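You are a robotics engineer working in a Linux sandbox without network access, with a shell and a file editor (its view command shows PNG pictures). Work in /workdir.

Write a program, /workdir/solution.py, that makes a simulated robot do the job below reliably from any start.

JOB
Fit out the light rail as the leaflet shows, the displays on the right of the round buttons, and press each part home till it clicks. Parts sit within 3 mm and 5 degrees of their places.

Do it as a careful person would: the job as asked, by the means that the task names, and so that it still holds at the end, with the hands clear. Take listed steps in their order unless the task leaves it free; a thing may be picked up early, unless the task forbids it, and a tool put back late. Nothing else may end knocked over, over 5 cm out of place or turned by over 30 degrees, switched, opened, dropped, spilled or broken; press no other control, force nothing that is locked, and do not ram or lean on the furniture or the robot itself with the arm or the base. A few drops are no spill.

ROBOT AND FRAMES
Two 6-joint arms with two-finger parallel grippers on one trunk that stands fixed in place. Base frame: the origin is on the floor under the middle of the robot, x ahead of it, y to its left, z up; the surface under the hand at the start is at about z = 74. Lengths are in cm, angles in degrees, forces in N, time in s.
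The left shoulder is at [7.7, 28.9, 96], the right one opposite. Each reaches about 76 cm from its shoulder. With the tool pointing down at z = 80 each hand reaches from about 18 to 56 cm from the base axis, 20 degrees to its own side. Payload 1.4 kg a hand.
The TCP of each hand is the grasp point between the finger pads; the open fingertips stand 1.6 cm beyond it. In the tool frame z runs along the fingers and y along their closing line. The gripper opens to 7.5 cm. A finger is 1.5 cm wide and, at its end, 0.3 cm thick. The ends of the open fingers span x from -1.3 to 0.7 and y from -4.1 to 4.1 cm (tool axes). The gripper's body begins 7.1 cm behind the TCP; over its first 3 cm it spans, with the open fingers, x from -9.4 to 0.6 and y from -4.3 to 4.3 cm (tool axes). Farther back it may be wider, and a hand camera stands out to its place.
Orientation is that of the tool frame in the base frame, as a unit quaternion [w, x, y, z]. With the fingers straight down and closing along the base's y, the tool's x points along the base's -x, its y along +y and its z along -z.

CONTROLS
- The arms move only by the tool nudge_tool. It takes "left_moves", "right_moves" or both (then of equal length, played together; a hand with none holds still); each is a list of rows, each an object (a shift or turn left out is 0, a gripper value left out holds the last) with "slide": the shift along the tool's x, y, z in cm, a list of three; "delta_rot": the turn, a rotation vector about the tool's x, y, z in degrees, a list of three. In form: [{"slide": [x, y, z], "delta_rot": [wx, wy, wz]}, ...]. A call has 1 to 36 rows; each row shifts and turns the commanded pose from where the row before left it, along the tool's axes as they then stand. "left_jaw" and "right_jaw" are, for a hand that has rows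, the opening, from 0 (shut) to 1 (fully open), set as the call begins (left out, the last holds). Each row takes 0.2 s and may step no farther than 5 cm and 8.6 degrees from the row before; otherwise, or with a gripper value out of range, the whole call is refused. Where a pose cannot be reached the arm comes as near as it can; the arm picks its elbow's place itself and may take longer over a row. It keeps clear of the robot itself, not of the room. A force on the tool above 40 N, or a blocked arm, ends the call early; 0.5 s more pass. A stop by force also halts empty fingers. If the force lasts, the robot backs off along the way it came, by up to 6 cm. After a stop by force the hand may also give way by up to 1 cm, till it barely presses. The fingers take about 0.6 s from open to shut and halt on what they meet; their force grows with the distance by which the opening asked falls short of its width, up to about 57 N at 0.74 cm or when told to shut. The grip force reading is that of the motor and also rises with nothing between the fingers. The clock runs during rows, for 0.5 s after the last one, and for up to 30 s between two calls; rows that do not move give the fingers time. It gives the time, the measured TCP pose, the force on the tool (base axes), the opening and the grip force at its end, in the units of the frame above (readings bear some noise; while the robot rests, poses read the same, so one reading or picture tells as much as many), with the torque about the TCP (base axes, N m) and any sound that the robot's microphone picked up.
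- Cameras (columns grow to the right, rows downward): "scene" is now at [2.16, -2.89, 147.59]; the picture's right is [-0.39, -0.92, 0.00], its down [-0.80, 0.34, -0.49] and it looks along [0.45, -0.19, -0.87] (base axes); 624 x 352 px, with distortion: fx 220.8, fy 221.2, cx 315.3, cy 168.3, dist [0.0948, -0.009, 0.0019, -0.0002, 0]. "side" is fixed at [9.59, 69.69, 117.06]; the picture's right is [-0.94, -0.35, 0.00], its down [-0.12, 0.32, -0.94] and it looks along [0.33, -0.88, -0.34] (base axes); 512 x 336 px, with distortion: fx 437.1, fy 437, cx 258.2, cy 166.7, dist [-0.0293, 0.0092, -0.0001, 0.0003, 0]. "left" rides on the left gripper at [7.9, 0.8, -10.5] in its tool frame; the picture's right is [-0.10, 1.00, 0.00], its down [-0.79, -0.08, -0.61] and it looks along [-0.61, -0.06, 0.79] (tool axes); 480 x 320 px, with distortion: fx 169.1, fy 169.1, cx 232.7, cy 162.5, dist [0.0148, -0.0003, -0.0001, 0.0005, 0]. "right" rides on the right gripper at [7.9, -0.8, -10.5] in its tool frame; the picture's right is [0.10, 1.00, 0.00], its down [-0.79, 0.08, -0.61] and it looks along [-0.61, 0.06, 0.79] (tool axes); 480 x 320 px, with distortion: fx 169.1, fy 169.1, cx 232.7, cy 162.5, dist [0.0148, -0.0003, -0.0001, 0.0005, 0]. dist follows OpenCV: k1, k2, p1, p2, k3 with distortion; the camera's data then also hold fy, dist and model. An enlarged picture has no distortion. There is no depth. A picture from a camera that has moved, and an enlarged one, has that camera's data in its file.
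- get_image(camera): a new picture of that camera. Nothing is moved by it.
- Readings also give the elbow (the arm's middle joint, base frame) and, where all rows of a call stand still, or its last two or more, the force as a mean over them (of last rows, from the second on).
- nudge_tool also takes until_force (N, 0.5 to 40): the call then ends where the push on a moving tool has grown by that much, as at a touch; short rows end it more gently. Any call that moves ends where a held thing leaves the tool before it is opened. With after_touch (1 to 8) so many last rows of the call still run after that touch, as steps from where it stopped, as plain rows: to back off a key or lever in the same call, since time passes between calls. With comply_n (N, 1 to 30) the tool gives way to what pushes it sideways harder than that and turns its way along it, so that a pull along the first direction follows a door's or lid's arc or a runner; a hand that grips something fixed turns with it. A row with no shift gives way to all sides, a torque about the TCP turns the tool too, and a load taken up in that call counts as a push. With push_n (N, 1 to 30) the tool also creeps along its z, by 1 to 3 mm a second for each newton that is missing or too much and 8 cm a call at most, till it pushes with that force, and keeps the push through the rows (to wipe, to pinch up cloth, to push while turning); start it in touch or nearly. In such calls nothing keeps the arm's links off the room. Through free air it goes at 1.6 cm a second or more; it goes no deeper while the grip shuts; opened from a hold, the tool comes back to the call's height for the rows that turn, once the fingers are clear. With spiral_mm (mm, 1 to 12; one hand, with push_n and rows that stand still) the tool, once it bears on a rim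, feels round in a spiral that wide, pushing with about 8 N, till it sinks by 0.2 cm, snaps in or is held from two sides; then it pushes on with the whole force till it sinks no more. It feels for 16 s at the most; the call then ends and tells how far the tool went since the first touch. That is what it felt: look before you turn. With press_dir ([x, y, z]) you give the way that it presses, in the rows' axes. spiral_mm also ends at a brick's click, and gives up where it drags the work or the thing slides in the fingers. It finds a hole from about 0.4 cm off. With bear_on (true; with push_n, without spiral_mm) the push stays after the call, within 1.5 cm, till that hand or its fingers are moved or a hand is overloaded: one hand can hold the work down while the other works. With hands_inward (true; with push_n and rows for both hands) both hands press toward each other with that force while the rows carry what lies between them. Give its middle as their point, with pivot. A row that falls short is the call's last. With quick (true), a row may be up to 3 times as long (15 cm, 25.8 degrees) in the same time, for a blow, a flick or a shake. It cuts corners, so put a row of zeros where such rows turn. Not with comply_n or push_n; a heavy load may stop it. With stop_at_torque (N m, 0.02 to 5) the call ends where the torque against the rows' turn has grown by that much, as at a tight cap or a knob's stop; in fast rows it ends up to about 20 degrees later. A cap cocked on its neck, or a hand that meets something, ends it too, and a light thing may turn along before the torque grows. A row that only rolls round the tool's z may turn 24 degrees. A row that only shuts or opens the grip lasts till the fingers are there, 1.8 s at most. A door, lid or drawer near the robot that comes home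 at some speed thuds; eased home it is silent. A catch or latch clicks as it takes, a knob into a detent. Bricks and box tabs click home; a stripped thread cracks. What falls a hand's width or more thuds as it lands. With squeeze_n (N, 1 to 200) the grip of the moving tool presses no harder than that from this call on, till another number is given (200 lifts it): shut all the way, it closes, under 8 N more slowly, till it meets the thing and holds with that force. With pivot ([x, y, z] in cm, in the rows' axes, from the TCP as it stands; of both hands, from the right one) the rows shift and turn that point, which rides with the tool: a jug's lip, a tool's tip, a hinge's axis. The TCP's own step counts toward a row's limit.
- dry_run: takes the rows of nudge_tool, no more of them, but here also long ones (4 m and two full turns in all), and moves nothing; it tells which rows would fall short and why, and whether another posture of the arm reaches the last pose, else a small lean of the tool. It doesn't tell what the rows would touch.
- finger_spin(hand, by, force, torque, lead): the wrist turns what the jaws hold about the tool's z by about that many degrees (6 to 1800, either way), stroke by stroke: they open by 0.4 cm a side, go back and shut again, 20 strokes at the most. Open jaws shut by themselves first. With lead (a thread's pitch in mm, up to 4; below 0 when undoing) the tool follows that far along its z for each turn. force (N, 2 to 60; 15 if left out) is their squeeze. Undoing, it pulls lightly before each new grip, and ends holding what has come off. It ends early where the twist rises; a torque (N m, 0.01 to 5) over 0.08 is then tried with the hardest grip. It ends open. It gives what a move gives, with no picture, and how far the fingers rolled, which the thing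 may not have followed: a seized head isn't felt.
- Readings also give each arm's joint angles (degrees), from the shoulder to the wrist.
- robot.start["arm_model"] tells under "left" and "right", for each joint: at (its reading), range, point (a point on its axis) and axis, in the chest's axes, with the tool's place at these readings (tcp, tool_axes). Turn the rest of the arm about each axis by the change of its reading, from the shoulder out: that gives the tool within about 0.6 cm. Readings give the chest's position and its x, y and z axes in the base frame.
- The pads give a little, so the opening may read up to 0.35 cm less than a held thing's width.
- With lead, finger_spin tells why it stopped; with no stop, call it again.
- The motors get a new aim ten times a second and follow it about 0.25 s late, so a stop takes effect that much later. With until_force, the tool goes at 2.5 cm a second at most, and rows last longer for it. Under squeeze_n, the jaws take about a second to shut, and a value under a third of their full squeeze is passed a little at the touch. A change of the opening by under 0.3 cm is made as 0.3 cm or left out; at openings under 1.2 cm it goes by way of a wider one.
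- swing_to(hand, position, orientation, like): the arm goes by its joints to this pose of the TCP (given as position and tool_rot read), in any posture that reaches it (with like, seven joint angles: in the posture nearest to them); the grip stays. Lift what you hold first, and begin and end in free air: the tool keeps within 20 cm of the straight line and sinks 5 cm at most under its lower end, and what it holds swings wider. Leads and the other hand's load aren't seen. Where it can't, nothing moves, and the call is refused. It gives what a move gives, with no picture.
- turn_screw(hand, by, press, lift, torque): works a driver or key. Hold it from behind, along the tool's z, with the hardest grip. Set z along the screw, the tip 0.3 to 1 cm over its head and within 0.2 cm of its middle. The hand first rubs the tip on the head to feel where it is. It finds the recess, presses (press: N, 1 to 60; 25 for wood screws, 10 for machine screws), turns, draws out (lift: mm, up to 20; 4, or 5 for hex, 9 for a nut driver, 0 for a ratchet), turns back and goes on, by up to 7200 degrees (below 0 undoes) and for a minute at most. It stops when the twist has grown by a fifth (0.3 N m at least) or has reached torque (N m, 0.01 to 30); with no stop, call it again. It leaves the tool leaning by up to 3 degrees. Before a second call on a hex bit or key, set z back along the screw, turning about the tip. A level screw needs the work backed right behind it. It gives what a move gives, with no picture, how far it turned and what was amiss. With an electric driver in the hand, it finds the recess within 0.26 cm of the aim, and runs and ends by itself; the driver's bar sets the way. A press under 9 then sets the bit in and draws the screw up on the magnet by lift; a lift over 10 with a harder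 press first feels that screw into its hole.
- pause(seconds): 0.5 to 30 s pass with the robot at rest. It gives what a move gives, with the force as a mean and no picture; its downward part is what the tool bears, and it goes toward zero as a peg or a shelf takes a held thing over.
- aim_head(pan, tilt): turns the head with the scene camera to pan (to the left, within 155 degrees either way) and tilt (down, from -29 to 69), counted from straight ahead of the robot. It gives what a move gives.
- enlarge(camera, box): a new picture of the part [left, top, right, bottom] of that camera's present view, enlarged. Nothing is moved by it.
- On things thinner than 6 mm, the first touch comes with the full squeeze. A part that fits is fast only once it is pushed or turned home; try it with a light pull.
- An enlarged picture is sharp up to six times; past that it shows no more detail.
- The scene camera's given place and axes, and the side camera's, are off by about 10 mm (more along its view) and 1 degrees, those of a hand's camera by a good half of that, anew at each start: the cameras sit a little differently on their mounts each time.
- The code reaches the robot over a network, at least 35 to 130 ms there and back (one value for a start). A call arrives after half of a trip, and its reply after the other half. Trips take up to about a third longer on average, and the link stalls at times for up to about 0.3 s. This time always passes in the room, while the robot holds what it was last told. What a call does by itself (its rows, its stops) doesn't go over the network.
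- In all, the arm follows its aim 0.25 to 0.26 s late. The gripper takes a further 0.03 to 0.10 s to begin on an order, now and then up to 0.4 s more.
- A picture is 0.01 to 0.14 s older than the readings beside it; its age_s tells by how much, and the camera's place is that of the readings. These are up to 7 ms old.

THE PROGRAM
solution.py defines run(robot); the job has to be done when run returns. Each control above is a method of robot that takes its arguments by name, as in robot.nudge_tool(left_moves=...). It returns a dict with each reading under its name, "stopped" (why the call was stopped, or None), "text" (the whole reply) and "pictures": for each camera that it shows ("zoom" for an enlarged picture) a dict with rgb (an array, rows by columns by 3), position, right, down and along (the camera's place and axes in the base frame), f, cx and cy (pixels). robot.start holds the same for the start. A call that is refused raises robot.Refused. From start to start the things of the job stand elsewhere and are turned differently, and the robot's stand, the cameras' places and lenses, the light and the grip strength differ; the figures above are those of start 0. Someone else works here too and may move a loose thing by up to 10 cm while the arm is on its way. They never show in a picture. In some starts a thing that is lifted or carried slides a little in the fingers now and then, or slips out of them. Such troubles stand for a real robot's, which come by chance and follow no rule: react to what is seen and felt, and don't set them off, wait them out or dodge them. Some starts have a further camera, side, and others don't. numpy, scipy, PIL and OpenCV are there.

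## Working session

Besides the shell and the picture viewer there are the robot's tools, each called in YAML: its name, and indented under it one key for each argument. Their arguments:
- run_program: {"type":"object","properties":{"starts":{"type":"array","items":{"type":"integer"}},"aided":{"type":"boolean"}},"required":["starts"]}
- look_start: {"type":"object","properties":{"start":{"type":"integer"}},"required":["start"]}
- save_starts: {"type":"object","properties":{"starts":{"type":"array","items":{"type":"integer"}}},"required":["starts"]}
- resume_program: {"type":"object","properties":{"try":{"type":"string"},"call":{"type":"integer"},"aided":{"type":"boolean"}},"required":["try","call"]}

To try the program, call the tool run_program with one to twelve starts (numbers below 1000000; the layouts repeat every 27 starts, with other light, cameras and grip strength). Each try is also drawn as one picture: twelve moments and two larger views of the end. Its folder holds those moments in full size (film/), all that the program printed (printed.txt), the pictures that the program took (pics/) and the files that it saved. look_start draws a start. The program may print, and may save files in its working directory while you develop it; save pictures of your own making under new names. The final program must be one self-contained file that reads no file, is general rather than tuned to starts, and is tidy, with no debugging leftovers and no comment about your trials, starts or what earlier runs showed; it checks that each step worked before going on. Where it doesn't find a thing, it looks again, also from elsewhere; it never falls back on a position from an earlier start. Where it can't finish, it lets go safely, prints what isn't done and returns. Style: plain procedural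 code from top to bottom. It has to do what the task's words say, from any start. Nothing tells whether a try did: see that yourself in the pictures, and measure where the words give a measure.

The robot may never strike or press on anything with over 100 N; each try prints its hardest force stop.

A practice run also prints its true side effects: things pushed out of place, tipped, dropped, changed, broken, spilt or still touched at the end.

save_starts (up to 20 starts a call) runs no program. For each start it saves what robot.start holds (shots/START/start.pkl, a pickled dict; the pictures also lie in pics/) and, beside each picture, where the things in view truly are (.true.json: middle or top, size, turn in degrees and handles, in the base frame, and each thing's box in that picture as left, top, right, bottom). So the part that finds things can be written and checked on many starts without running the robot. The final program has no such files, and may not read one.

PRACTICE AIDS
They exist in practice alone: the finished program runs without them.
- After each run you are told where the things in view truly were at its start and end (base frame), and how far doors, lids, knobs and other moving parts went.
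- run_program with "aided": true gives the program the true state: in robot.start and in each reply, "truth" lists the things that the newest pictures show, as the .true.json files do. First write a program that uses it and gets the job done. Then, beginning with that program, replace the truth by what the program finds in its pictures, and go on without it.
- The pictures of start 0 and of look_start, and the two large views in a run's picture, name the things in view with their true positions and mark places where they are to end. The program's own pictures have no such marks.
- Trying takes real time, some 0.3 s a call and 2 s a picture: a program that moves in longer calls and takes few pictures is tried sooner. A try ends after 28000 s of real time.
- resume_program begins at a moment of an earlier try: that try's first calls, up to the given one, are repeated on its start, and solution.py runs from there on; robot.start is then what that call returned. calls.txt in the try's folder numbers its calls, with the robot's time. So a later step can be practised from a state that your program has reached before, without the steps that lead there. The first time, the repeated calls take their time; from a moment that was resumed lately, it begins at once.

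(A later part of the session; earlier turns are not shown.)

View /workdir/v/m0.png

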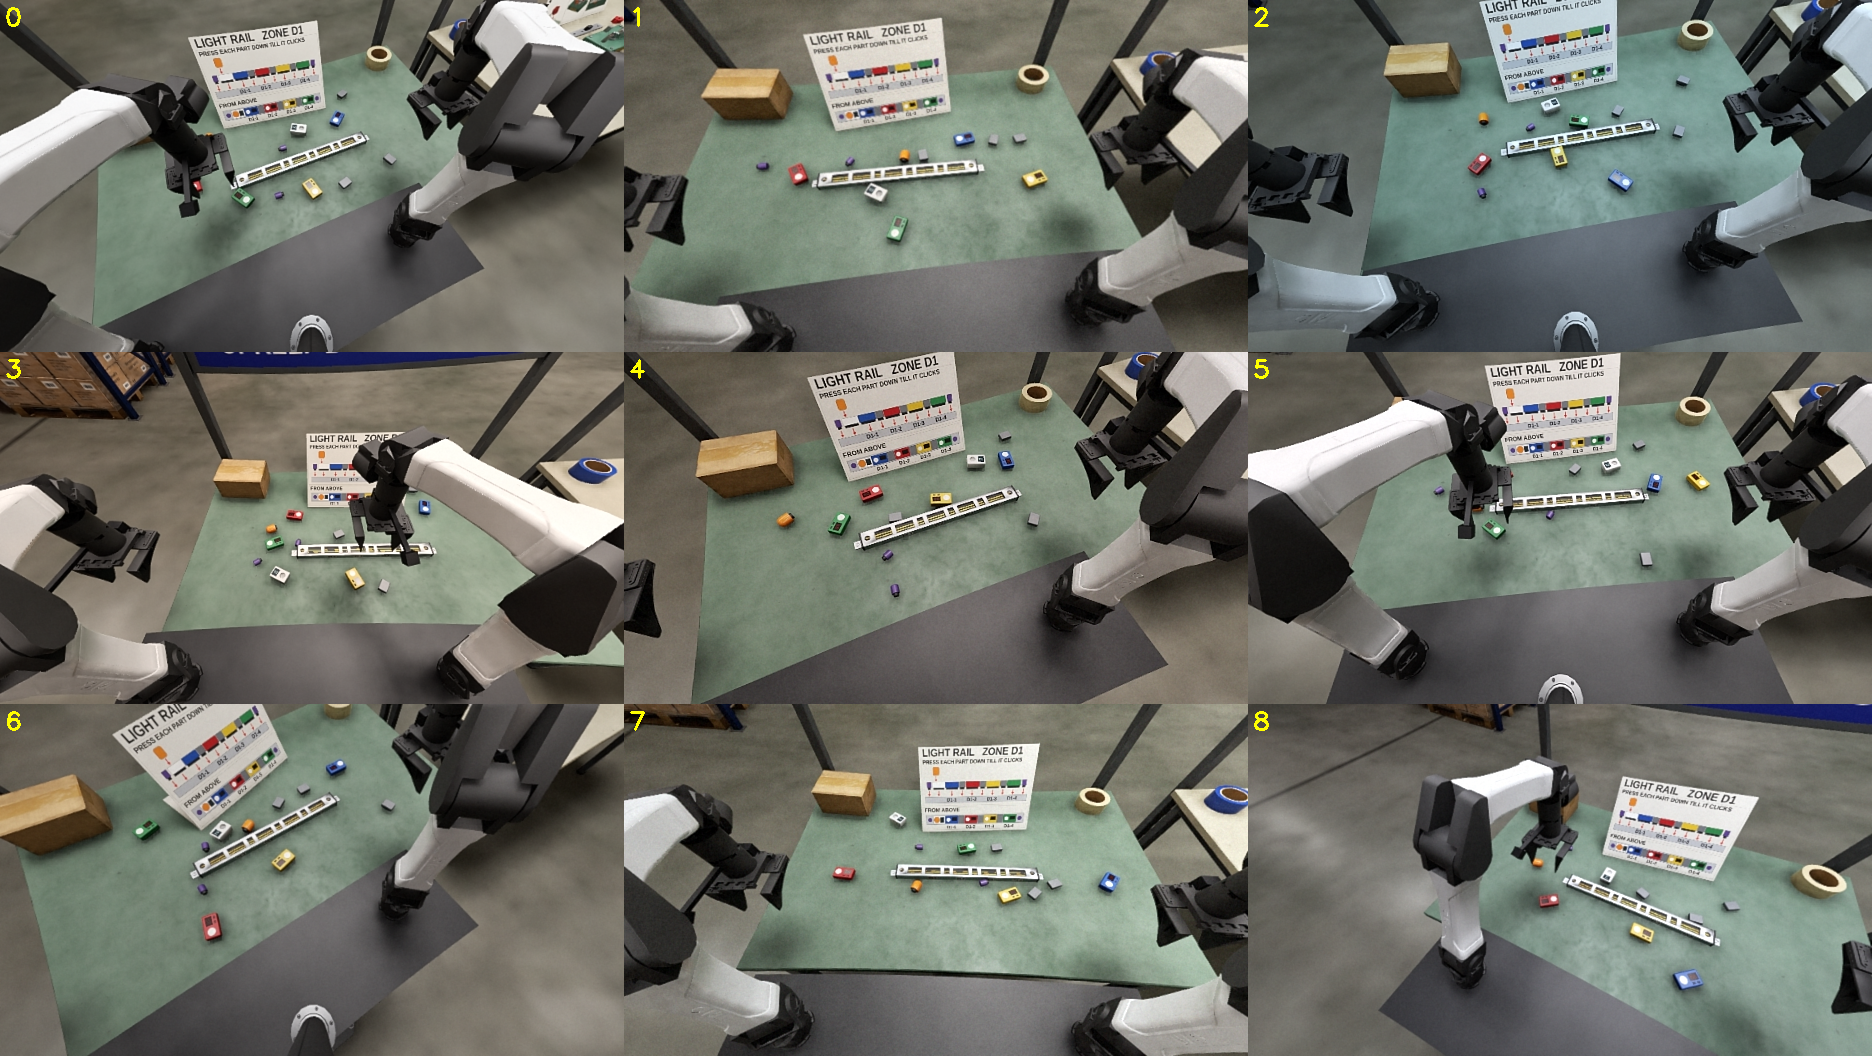

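View /workdir/v/m1.png

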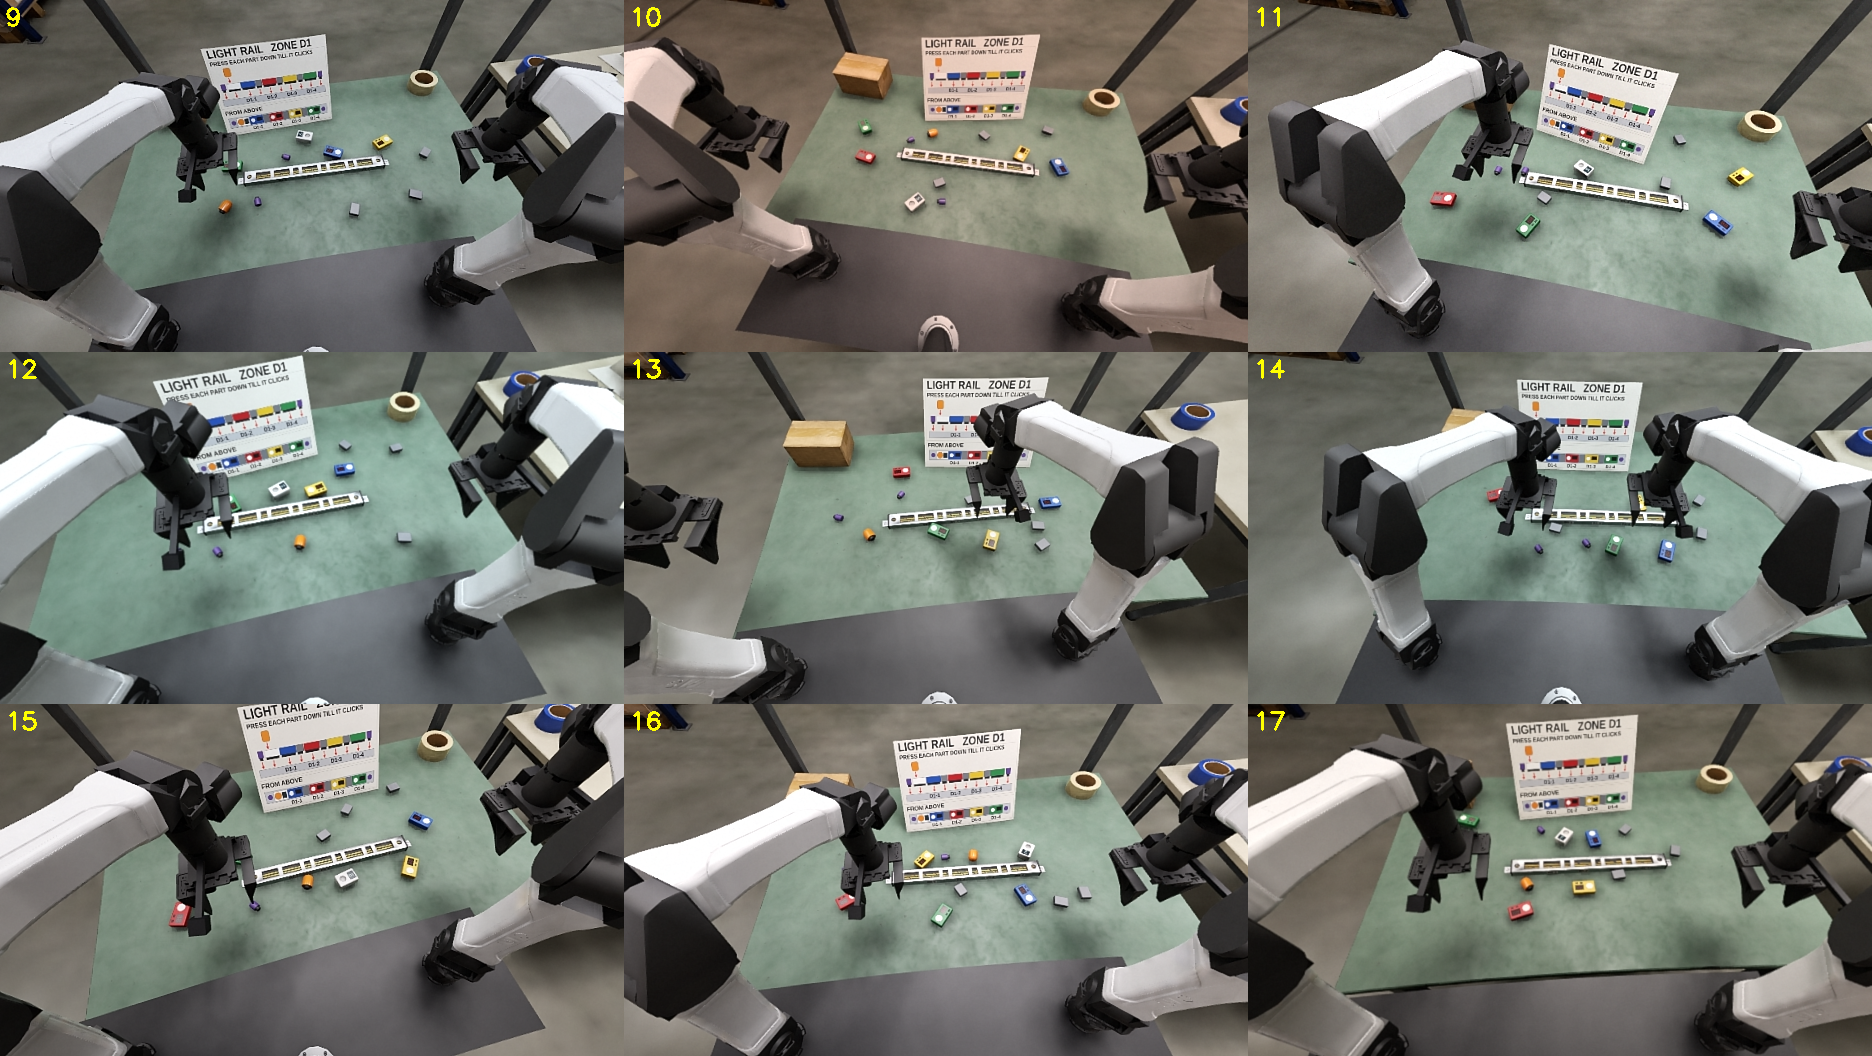

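View /workdir/v/m2.png

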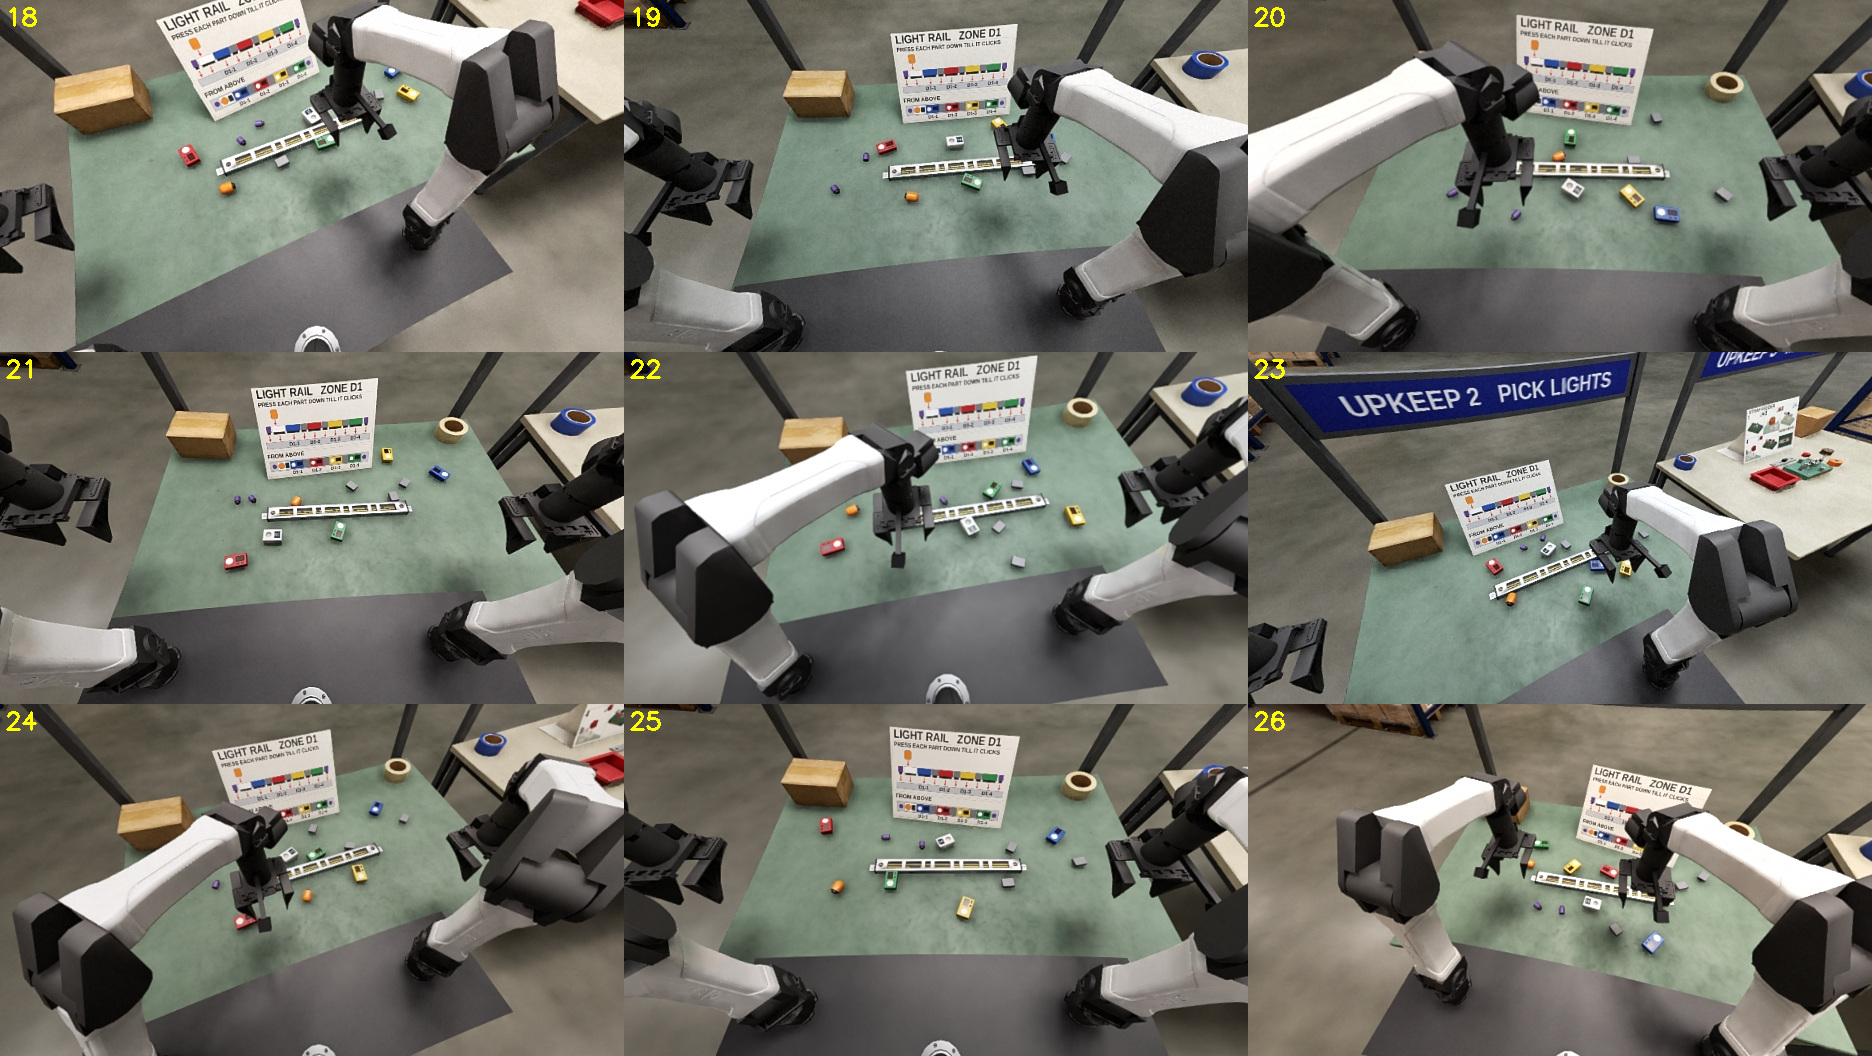

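```bash
cd /workdir; cat > tr.py <<'E'
import json,glob,numpy as np
for i in range(40):
    T={}
    for f in glob.glob(f'shots/{i}/pics/*.true.json'):
        for t in json.load(open(f))['things']:
            T[(t['name'],tuple(t['centre']))]=t
    print(i,len(T),' '.join(f"{k[0].split()[-1][:4]}({k[1][0]:.0f},{k[1][1]:.0f},{t['yaw']:.0f}{'' if t['tilt'] in (0,90) else '!'})" for k,t in sorted(T.items())), set(t['foot_top_z'][0] for t in T.values()), set((t['name'][:5],t['tilt']) for t in T.values() if t['tilt']!=(90 if t['name'][:3] in('end','bea') else 0)))
E
python3 tr.py
cat > solution.py <<'E'
import numpy as np, json
def run(robot):
    s=robot.start
    print(json.dumps(s.get('truth'))[:3000])
    r=robot.enlarge(camera='scene',box=[185,15,330,130])
    print(r['text']); print({k:v for k,v in r['pictures']['zoom'].items() if k!='rgb'}, r['pictures']['zoom']['rgb'].shape)
    r=robot.enlarge(camera='scene',box=[225,150,305,210])
    r=robot.enlarge(camera='scene',box=[280,105,375,165])
    r=robot.enlarge(camera='side',box=[180,200,290,280])
    r=robot.enlarge(camera='side',box=[70,215,175,300])
    r=robot.enlarge(camera='side',box=[190,150,300,220])
    r=robot.enlarge(camera='left',box=[140,80,260,170])
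    print(r['text']); print({k:v for k,v in r['pictures']['zoom'].items() if k!='rgb'}, r['pictures']['zoom']['rgb'].shape)
    r=robot.nudge_tool(left_moves=[{'slide':[0,0,-1]}])
    print(r['text'], r.keys(), r['pictures'].keys())
E
```

```text
0 11 beac(65,11,26) cove(28,-27,-165) cove(30,-46,-71) cove(67,-45,-157) term(33,-4,87) term(51,-12,-92) modu(31,-15,12) modu(37,7,33) modu(48,20,5) modu(55,-37,-49) cont(56,-20,61) {74.0} set()
1 11 beac(54,6,-10) cove(54,-0,97) cove(58,-34,9) cove(58,-25,-113) term(54,24,-35) term(56,50,-88) modu(30,9,-22) modu(41,-34,-75) modu(51,39,25) modu(59,-15,-81) cont(41,15,58) {74.0} set()
2 11 beac(62,19,0) cove(44,-44,56) cove(56,-28,49) cove(65,-54,-43) term(34,21,18) term(56,4,-61) modu(30,-21,41) modu(42,-4,-174) modu(44,21,136) modu(55,-13,70) cont(63,-4,-76) {74.0} set()
3 11 beac(54,18,112) cove(29,-22,58) cove(50,-9,-157) cove(74,-45,-5) term(40,22,124) term(47,7,78) modu(32,-13,-155) modu(47,16,-70) modu(60,9,80) modu(63,-46,-16) cont(34,13,62) {73.8, 74.0} set()
4 11 beac(58,26,117) cove(32,-43,-131) cove(47,-4,-10) cove(67,-51,-178) term(26,2,-3) term(36,2,-64) modu(48,-19,72) modu(51,12,144) modu(56,-46,169) modu(58,1,96) cont(59,-36,-111) {74.0} set()
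5 11 beac(48,24,89) cove(25,-28,-92) cove(61,-11,-134) cove(71,-36,21) term(44,-0,146) term(56,37,-52) modu(40,18,47) modu(52,-52,23) modu(52,-38,155) modu(61,15,113) cont(61,-24,105) {74.0} set()
6 11 beac(54,-12,-58) cove(35,-56,-72) cove(57,-26,-148) cove(57,-36,180) term(42,8,3) term(54,2,-13) modu(30,11,-13) modu(37,-16,105) modu(59,-51,88) modu(70,14,-71) cont(56,-4,115) {74.0} set()
7 11 beac(47,10,-23) cove(45,-30,45) cove(49,-37,-158) cove(65,-19,8) term(49,-14,108) term(65,10,-89) modu(44,-22,-69) modu(51,-55,-38) modu(51,36,-96) modu(64,-8,104) cont(78,20,-124) {74.0} set()
8 11 beac(50,37,-78) cove(52,-22,8) cove(54,-4,156) cove(63,-32,-148) term(63,30,-73) term(72,32,-126) modu(32,-22,-51) modu(37,25,125) modu(40,-7,-91) modu(69,42,39) cont(56,10,174) {74.0} set()
9 11 beac(38,23,-32) cove(31,-18,68) cove(34,-39,-24) cove(49,-48,45) term(39,13,-170) term(55,2,-116) modu(54,21,83) modu(54,-15,62) modu(56,-35,112) modu(62,35,-113) cont(63,-6,69) {74.0} set()
10 11 beac(60,12,-57) cove(38,6,-151) cove(62,-9,140) cove(68,-34,159) term(31,5,-82) term(55,21,-53) modu(44,36,78) modu(51,-36,-159) modu(54,-23,-25) modu(59,41,35) cont(29,13,-40) {74.0} set()
11 11 beac(68,35,109) cove(42,15,154) cove(55,-23,-101) cove(75,-29,113) term(50,33,-6) term(51,24,-10) modu(32,17,-26) modu(36,45,94) modu(43,-37,-129) modu(61,-46,133) cont(55,4,-121) {74.0} set()
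12 11 beac(37,-5,-21) cove(32,-35,165) cove(66,-46,5) cove(72,-28,-58) term(39,19,27) term(42,30,72) modu(54,-13,-79) modu(54,14,-163) modu(57,26,-12) modu(60,-25,89) cont(56,-2,-69) {74.0} set()
13 11 beac(43,19,34) cove(34,-38,-154) cove(41,-38,169) cove(54,-18,-162) term(52,30,-112) term(59,8,-38) modu(37,-22,154) modu(42,-4,-121) modu(50,-45,90) modu(70,7,90) cont(54,-34,-43) {74.0} set()
14 11 beac(64,20,155) cove(43,-44,-108) cove(43,4,-15) cove(56,-47,52) term(35,9,38) term(38,-7,35) modu(36,-32,160) modu(37,-16,156) modu(54,-25,12) modu(56,26,112) cont(58,10,-46) {74.0} set()
15 11 beac(38,-9,-24) cove(53,-18,-156) cove(61,-29,48) cove(66,-48,6) term(34,7,36) term(50,21,41) modu(34,-40,-34) modu(37,26,162) modu(49,-51,40) modu(51,9,-123) cont(35,-20,-78) {74.0} set()
16 11 beac(55,-16,169) cove(35,-40,162) cove(38,-48,87) cove(42,-10,-64) term(53,28,112) term(55,-6,92) modu(34,-3,-38) modu(38,-30,19) modu(41,26,119) modu(54,1,135) cont(55,-35,147) {74.0} set()
17 11 beac(46,7,30) cove(48,-22,7) cove(57,-42,72) cove(67,-27,43) term(54,28,-9) term(69,3,-144) modu(38,9,106) modu(44,-10,91) modu(63,-15,-171) modu(74,28,-110) cont(64,-5,143) {74.0} set()
18 11 beac(41,8,87) cove(43,-10,6) cove(53,-50,-108) cove(63,-39,-150) term(55,-1,19) term(60,-8,73) modu(44,-25,86) modu(49,-59,26) modu(56,15,-169) modu(61,-61,-71) cont(54,-25,12) {74.0} set()
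19 11 beac(38,5,-105) cove(44,-34,-2) cove(48,-48,-138) cove(64,-42,-39) term(44,30,36) term(56,21,180) modu(42,-15,61) modu(57,-44,-98) modu(59,13,-72) modu(64,-30,-155) cont(58,-12,-87) {74.0} set()
20 11 beac(53,1,120) cove(41,-48,130) cove(52,-24,-179) cove(71,-34,100) term(33,13,-36) term(39,32,-51) modu(34,-30,-96) modu(39,-22,-142) modu(56,25,52) modu(61,-3,175) cont(41,-4,-124) {74.0} set()
21 11 beac(53,2,61) cove(53,-34,95) cove(59,-19,133) cove(59,-40,-130) term(55,24,6) term(55,18,36) modu(31,21,-82) modu(40,-12,158) modu(62,-54,38) modu(74,-36,-6) cont(39,10,-93) {73.8, 74.0} set()
22 11 beac(50,22,111) cove(23,-27,154) cove(36,-25,-144) cove(51,-36,159) term(49,-9,26) term(62,11,-23) modu(35,-50,-2) modu(38,28,100) modu(50,-26,-46) modu(58,-43,11) cont(37,-15,-164) {74.0} set()
23 11 beac(43,-2,-124) cove(47,-53,145) cove(48,-64,-86) cove(57,-30,-74) term(63,-13,43) term(65,-22,139) modu(33,-27,136) modu(37,-46,133) modu(42,-37,68) modu(59,0,-161) cont(57,-22,120) {73.8, 74.0} set()
24 11 beac(38,-11,153) cove(53,-33,149) cove(58,-60,-140) cove(66,-23,54) term(53,4,-110) term(53,18,156) modu(36,10,-85) modu(40,-31,-8) modu(53,-20,-73) modu(67,-52,-47) cont(56,-10,-68) {74.0} set()
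25 11 beac(40,34,-22) cove(41,-22,4) cove(50,-47,11) cove(56,-26,58) term(57,7,3) term(61,20,-85) modu(32,-8,-21) modu(42,16,-1) modu(61,-42,-43) modu(66,43,-166) cont(58,-2,115) {74.0} set()
26 11 beac(54,27,-96) cove(33,-10,133) cove(55,-33,-154) cove(61,-41,57) term(36,18,59) term(36,10,-171) modu(31,-21,143) modu(55,9,147) modu(56,-6,67) modu(65,25,-82) cont(40,-1,83) {74.0} set()
27 12 beac(65,11,26) cove(28,-27,-165) cove(30,-46,-71) cove(67,-45,-157) term(33,-4,87) term(51,-12,-92) leaf(75,-16,-97) modu(31,-15,12) modu(37,7,33) modu(48,20,5) modu(55,-37,-49) cont(56,-20,61) {74.0} set()
28 11 beac(54,6,-10) cove(54,-0,97) cove(58,-34,9) cove(58,-25,-113) term(54,24,-35) term(56,50,-88) modu(30,9,-22) modu(41,-34,-75) modu(51,39,25) modu(59,-15,-81) cont(41,15,58) {74.0} set()
29 11 beac(62,19,0) cove(44,-44,56) cove(56,-28,49) cove(65,-54,-43) term(34,21,18) term(56,4,-61) modu(30,-21,41) modu(42,-4,-174) modu(44,21,136) modu(55,-13,70) cont(63,-4,-76) {74.0} set()
30 11 beac(54,18,112) cove(29,-22,58) cove(50,-9,-157) cove(74,-45,-5) term(40,22,124) term(47,7,78) modu(32,-13,-155) modu(47,16,-70) modu(60,9,80) modu(63,-46,-16) cont(34,13,62) {73.8, 74.0} set()
31 11 beac(58,26,117) cove(32,-43,-131) cove(47,-4,-10) cove(67,-51,-178) term(26,2,-3) term(36,2,-64) modu(48,-19,72) modu(51,12,144) modu(56,-46,169) modu(58,1,96) cont(59,-36,-111) {74.0} set()
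32 11 beac(48,24,89) cove(25,-28,-92) cove(61,-11,-134) cove(71,-36,21) term(44,-0,146) term(56,37,-52) modu(40,18,47) modu(52,-52,23) modu(52,-38,155) modu(61,15,113) cont(61,-24,105) {74.0} set()
33 11 beac(54,-12,-58) cove(35,-56,-72) cove(57,-26,-148) cove(57,-36,180) term(42,8,3) term(54,2,-13) modu(30,11,-13) modu(37,-16,105) modu(59,-51,88) modu(70,14,-71) cont(56,-4,115) {74.0} set()
34 11 beac(47,10,-23) cove(45,-30,45) cove(49,-37,-158) cove(65,-19,8) term(49,-14,108) term(65,10,-89) modu(44,-22,-69) modu(51,-55,-38) modu(51,36,-96) modu(64,-8,104) cont(78,20,-124) {74.0} set()
35 11 beac(50,37,-78) cove(52,-22,8) cove(54,-4,156) cove(63,-32,-148) term(63,30,-73) term(72,32,-126) modu(32,-22,-51) modu(37,25,125) modu(40,-7,-91) modu(69,42,39) cont(56,10,174) {74.0} set()
36 11 beac(38,23,-32) cove(31,-18,68) cove(34,-39,-24) cove(49,-48,45) term(39,13,-170) term(55,2,-116) modu(54,21,83) modu(54,-15,62) modu(56,-35,112) modu(62,35,-113) cont(63,-6,69) {74.0} set()
37 11 beac(60,12,-57) cove(38,6,-151) cove(62,-9,140) cove(68,-34,159) term(31,5,-82) term(55,21,-53) modu(44,36,78) modu(51,-36,-159) modu(54,-23,-25) modu(59,41,35) cont(29,13,-40) {74.0} set()
38 11 beac(68,35,109) cove(42,15,154) cove(55,-23,-101) cove(75,-29,113) term(50,33,-6) term(51,24,-10) modu(32,17,-26) modu(36,45,94) modu(43,-37,-129) modu(61,-46,133) cont(55,4,-121) {74.0} set()
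39 11 beac(37,-5,-21) cove(32,-35,165) cove(66,-46,5) cove(72,-28,-58) term(39,19,27) term(42,30,72) modu(54,-13,-79) modu(54,14,-163) modu(57,26,-12) modu(60,-25,89) cont(56,-2,-69) {74.0} set()
```

run_program:
  starts: [0]
  aided: true

```text
start 0: the program ran to its end; ended at 1 s after 8 calls; force stops 0; side effects: none; picture: runs/003_start0/film.png
truly, at the start (base frame, cm): end terminator middle [50.6, -11.6, 75.0], turned -92.0 degrees; zone controller middle [55.9, -20.3, 75.6], turned 61.0 degrees; light module middle [55.2, -36.9, 75.3], turned -49.0 degrees; blank cover middle [28.4, -26.8, 75.1], turned -165.0 degrees; light module middle [48.0, 20.3, 75.3], turned 5.0 degrees; blank cover middle [67.0, -45.2, 75.1], turned -157.0 degrees; light module middle [30.7, -15.3, 75.3], turned 12.0 degrees; blank cover middle [30.5, -46.3, 75.1], turned -71.0 degrees; light module middle [36.7, 6.8, 75.3], turned 33.0 degrees; end terminator middle [33.2, -4.4, 75.0], turned 87.0 degrees; beacon middle [64.8, 11.4, 75.5], turned 26.0 degrees
truly, at the end (base frame, cm): end terminator middle [50.6, -11.6, 75.0], turned -92.0 degrees; zone controller middle [55.9, -20.3, 75.6], turned 61.0 degrees; light module middle [55.2, -36.9, 75.3], turned -49.0 degrees; blank cover middle [28.4, -26.8, 75.1], turned -165.0 degrees; light module middle [48.0, 20.3, 75.3], turned 5.0 degrees; blank cover middle [67.0, -45.2, 75.1], turned -157.0 degrees; light module middle [30.7, -15.3, 75.3], turned 12.0 degrees; blank cover middle [30.5, -46.3, 75.1], turned -71.0 degrees; light module middle [36.7, 6.8, 75.3], turned 33.0 degrees; end terminator middle [33.2, -4.4, 75.0], turned 87.0 degrees; beacon middle [64.8, 11.4, 75.5], turned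 26.0 degrees
tre": [30.7, -15.3, 75.3], "size": [6.6, 4.0, 2.6], "yaw": 12.0, "tilt": 0, "foot_top_z": [74.0, 76.6]}, {"name": "blank cover", "centre": [30.5, -46.3, 75.1], "size": [3.0, 4.0, 2.2], "yaw": -71.0, "tilt": 0, "foot_top_z": [74.0, 76.2]}, {"name": "light module", "centre": [36.7, 6.8, 75.3], "size": [6.6, 4.0, 2.6], "yaw": 33.0, "tilt": 0, "foot_top_z": [74.0, 76.6]}, {"name": "end terminator", "centre": [33.2, -4.4, 75.0], "size": [2.1, 2.1, 3.0], "yaw": 87.0, "tilt": 90, "foot_top_z": [74.0, 76.1]}, {"name": "beacon", "centre": [64.8, 11.4, 75.5], "size": [3.1, 3.1, 4.3], "yaw": 26.0, "tilt": 90, "foot_top_z": [74.0, 77.1]}]
3.17 times; it has an f, cx and cy of its own
{'position': array([  2.16,  -2.89, 147.59]), 'right': array([-0.3932, -0.9194,  0.    ]), 'down': array([-0.8001,  0.3422, -0.4927]), 'along': array([ 0.453 , -0.1938, -0.8702]), 'f': 700.4, 'cx': 488.9, 'cy': 468.0, 'age_s': 0.037} (350, 624, 3)
3.57 times; it has an f, cx and cy of its own
{'position': array([ 24.02,  10.51, 106.74]), 'right': array([0.1018, 0.9948, 0.005 ]), 'down': array([ 0.7834, -0.0833,  0.6159]), 'along': array([ 0.613 , -0.0589, -0.7878]), 'f': 603.2, 'cx': 355.9, 'cy': 293.0, 'age_s': 0.044} (320, 480, 3)
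t: 1.1
left_position: [31.96, 9.75, 97.15]
left_tool_rot: [0.002, 0.002, 1.0, 0.002]
left_wrist_force: [0.3, -0.1, -1.2]
left_wrist_torque: [0.0, 0.03, -0.01]
left_gripper_width: 7.51
left_grip_force: 0.0
left_joint angles: [33.9, 20.5, 0.0, 82.2, 77.2, 90.3, 33.5]
left_elbow: [15.29, 23.69, 120.71]
right_position: [23.81, -48.55, 99.14]
right_tool_rot: [-0.001, 0.003, 1.0, -0.004]
right_wrist_force: [-0.1, 0.2, 0.5]
right_wrist_torque: [0.0, -0.02, -0.03]
right_gripper_width: 7.51
right_grip_force: 0.2
right_joint angles: [-39.7, 3.6, 0.0, 98.4, 77.8, 90.4, -39.4]
right_elbow: [8.8, -32.31, 122.31]
left joints allow a turn about the tool's z of: [160.0, -80.0]
chest position: [0.0, 0.01, 96.02]
chest axes: [[1.0, 0.0, 0.0], [0.0, 1.0, 0.0], [0.0, 0.0, 1.0]]
head pan, tilt: [-23.2, 60.5] dict_keys(['stopped', 'text', 't', 'left_position', 'left_tool_rot', 'left_wrist_force', 'left_wrist_torque', 'left_gripper_width', 'left_grip_force', 'left_joint angles', 'left_elbow', 'right_position', 'right_tool_rot', 'right_wrist_force', 'right_wrist_torque', 'right_gripper_width', 'right_grip_force', 'right_joint angles', 'right_elbow', "left joints allow a turn about the tool's z of", 'chest position', 'chest axes', 'head pan, tilt', 'truth', 'pictures']) dict_keys([])
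```

```bash
cd /workdir; ls -R runs/003_start0; cat runs/003_start0/calls.txt; cat > mo.py <<'E'
import cv2,numpy as np,sys
# usage: mo.py out cols scale files...
out,cols,sc=sys.argv[1],int(sys.argv[2]),float(sys.argv[3])
ims=[]
for f in sys.argv[4:]:
    im=cv2.imread(f); im=cv2.resize(im,None,fx=sc,fy=sc,interpolation=cv2.INTER_CUBIC if sc>1 else cv2.INTER_AREA)
    cv2.putText(im,f.split('/')[-1][:-4],(3,14),0,0.45,(0,255,255),1); ims.append(im)
H=max(i.shape[0] for i in ims);W=max(i.shape[1] for i in ims)
rows=(len(ims)+cols-1)//cols
M=np.zeros((rows*H,cols*W,3),np.uint8)
for k,i in enumerate(ims): M[k//cols*H:k//cols*H+i.shape[0],k%cols*W:k%cols*W+i.shape[1]]=i
cv2.imwrite(out,M)
E
python3 mo.py v/a.png 3 1 runs/003_start0/pics/*zoom*.png
```

```text
runs/003_start0:
calls.txt
film
film.png
pics
printed.txt
solution.py

runs/003_start0/film:
00_0s.png
01_0s.png
02_0s.png
03_0s.png
04_0s.png
05_0s.png
06_1s.png
07_1s.png
08_1s.png
09_1s.png
10_1s.png
11_1s.png

runs/003_start0/pics:
000_left.json
000_left.png
000_right.json
000_right.png
000_scene.json
000_scene.png
000_side.json
000_side.png
001_zoom.json
001_zoom.png
002_zoom.json
002_zoom.png
003_zoom.json
003_zoom.png
004_zoom.json
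004_zoom.png
005_zoom.json
005_zoom.png
006_zoom.json
006_zoom.png
007_zoom.json
007_zoom.png
1 0.1 s enlarge
2 0.1 s enlarge
3 0.1 s enlarge
4 0.2 s enlarge
5 0.2 s enlarge
6 0.3 s enlarge
7 0.3 s enlarge
8 1.1 s nudge_tool
```

View /workdir/v/a.png

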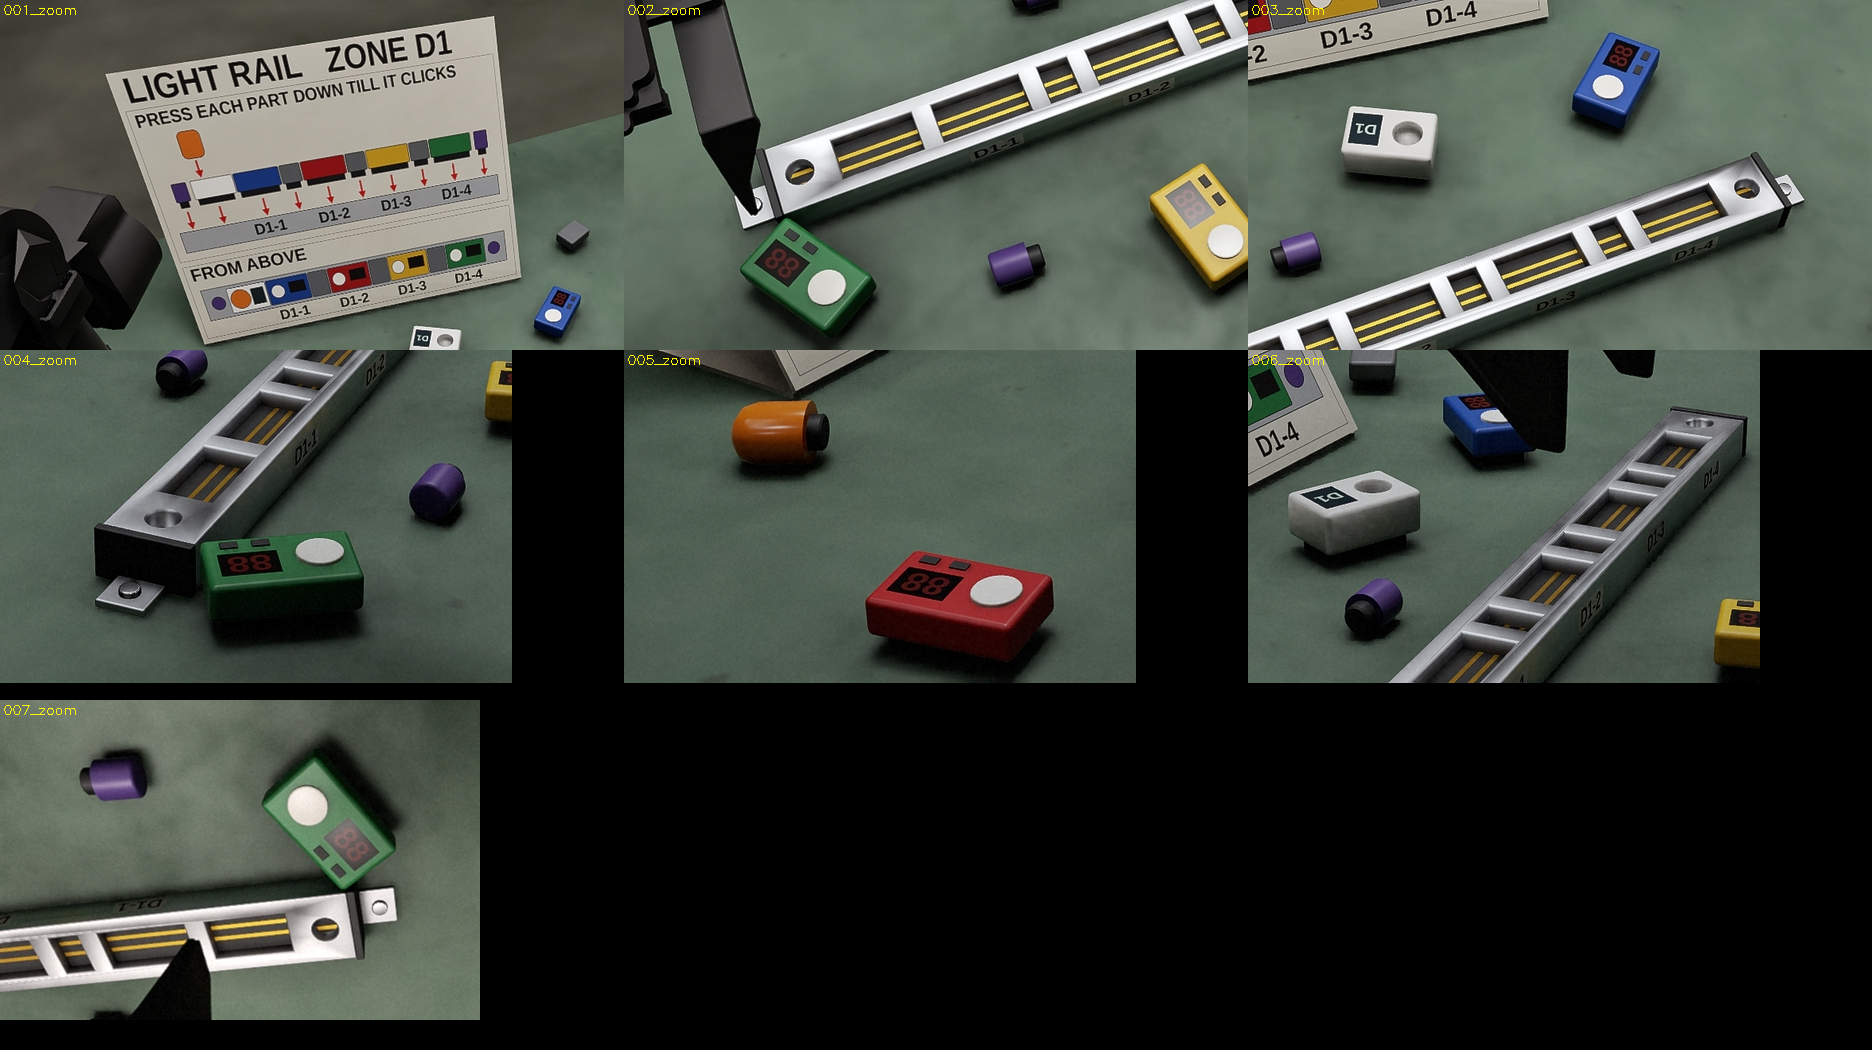

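View /workdir/runs/003_start0/film.png

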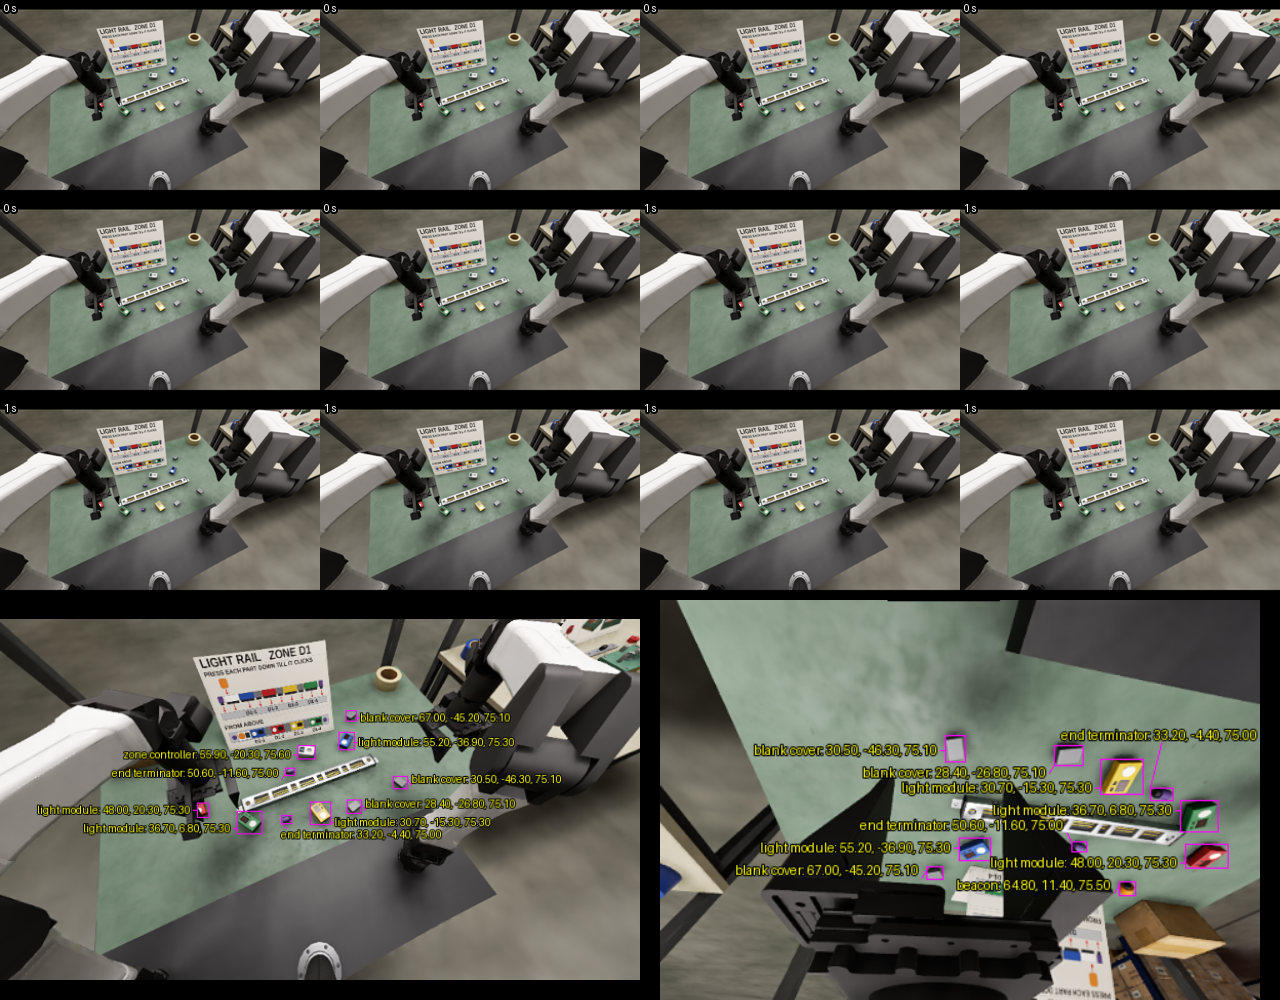

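```bash
cd /workdir; cat > k.py <<'E'
import pickle,numpy as np
np.set_printoptions(precision=3,suppress=True,linewidth=150)
from scipy.spatial.transform import Rotation as Ro
for st in (0,7,12):
  s=pickle.load(open(f'shots/{st}/start.pkl','rb'))
  for h in ('left','right'):
    m=s['arm_model'][h]; idx=[0,1,3,4,5,6]
    P=np.array(m['point'])[idx];A=np.array(m['axis'])[idx];at=np.array(m['at'])[idx]
    q=np.array([0,0,90,90,90,0.])
    R=np.eye(3);t=np.zeros(3)
    print(st,h)
    for p,a,d in zip(P,A,q-at):
        if st==0:print('  ',R@p+t,R@a)
        r=Ro.from_rotvec(a/np.linalg.norm(a)*np.radians(d)).as_matrix()
        t=t+R@(p-r@p);R=R@r
    print('  tcp',R@m['tcp']+t,(R@np.array(m['tool_axes']).T).ravel())
s=pickle.load(open(f'shots/0/start.pkl','rb'))
import json
for f,uv in (('002',(800-624,172)),('003',(1746-1248,188))):
    c=json.load(open(f'runs/003_start0/pics/{f}_zoom.json'))
    d=np.array(c['right'])*(uv[0]-c['cx'])/c['f']+np.array(c['down'])*(uv[1]-c['cy'])/c['f']+c['along']
    print(c['f'],c['position']+d*(76.5-c['position'][2])/d[2])
E
python3 k.py; grep -h leaf shots/27/pics/*.true.json | python3 -c "
import sys,json
for l in sys.stdin:
    for t in json.loads(l)['things']:
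        if 'leaf' in t['name']: print(t)"
```

```text
0 left
   [ 6.   30.   -4.09] [ 0.  0. -1.]
   [ 7.997 30.001  0.   ] [-0.  1.  0.]
   [ 8.    30.001 26.399] [-0.  1. -0.]
   [32.497 29.993 32.402] [-0.  1. -0.]
   [36.443 30.001 25.001] [1. 0. 0.]
   [32.5   29.996 21.472] [ 0. -0.  1.]
  tcp [28.1   30.005  8.376] [-1. -0. -0. -0.  1.  0.  0.  0. -1.]
0 right
   [  6.   -30.    -4.09] [0. 0. 1.]
   [  8.002 -30.001   0.   ] [-0.  1.  0.]
   [  8.006 -29.998  26.401] [-0.  1. -0.]
   [ 32.506 -29.998  32.399] [-0.  1. -0.]
   [ 36.444 -29.997  24.996] [-1. -0.  0.]
   [ 32.503 -29.996  21.469] [-0.  0. -1.]
  tcp [ 28.102 -29.995   8.369] [-1. -0. -0. -0.  1.  0.  0.  0. -1.]
7 left
  tcp [28.096 29.995  8.366] [-1.  0. -0.  0.  1. -0.  0. -0. -1.]
7 right
  tcp [ 28.104 -30.005   8.373] [-1. -0. -0. -0.  1.  0.  0.  0. -1.]
12 left
  tcp [28.099 29.996  8.375] [-1.  0. -0.  0.  1.  0. -0.  0. -1.]
12 right
  tcp [ 28.098 -30.001   8.364] [-1. -0. -0. -0.  1.  0.  0.  0. -1.]
1296.2 [45.241  7.139 76.5  ]
1299.6 [ 45.362 -40.466  76.5  ]
{'name': 'leaflet', 'centre': [75.4, -15.9, 87.3], 'size': [42.0, 19.3, 26.5], 'yaw': -97.0, 'tilt': 0, 'foot_top_z': [74.0, 100.5], 'box': [78, 203, 240, 326]}
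{'name': 'leaflet', 'centre': [75.4, -15.9, 87.3], 'size': [42.0, 19.3, 26.5], 'yaw': -97.0, 'tilt': 0, 'foot_top_z': [74.0, 100.5], 'box': [130, 197, 303, 325]}
{'name': 'leaflet', 'centre': [75.4, -15.9, 87.3], 'size': [42.0, 19.3, 26.5], 'yaw': -97.0, 'tilt': 0, 'foot_top_z': [74.0, 100.5], 'box': [229, 30, 361, 133]}
{'name': 'leaflet', 'centre': [75.4, -15.9, 87.3], 'size': [42.0, 19.3, 26.5], 'yaw': -97.0, 'tilt': 0, 'foot_top_z': [74.0, 100.5], 'box': [302, 85, 418, 207]}
```

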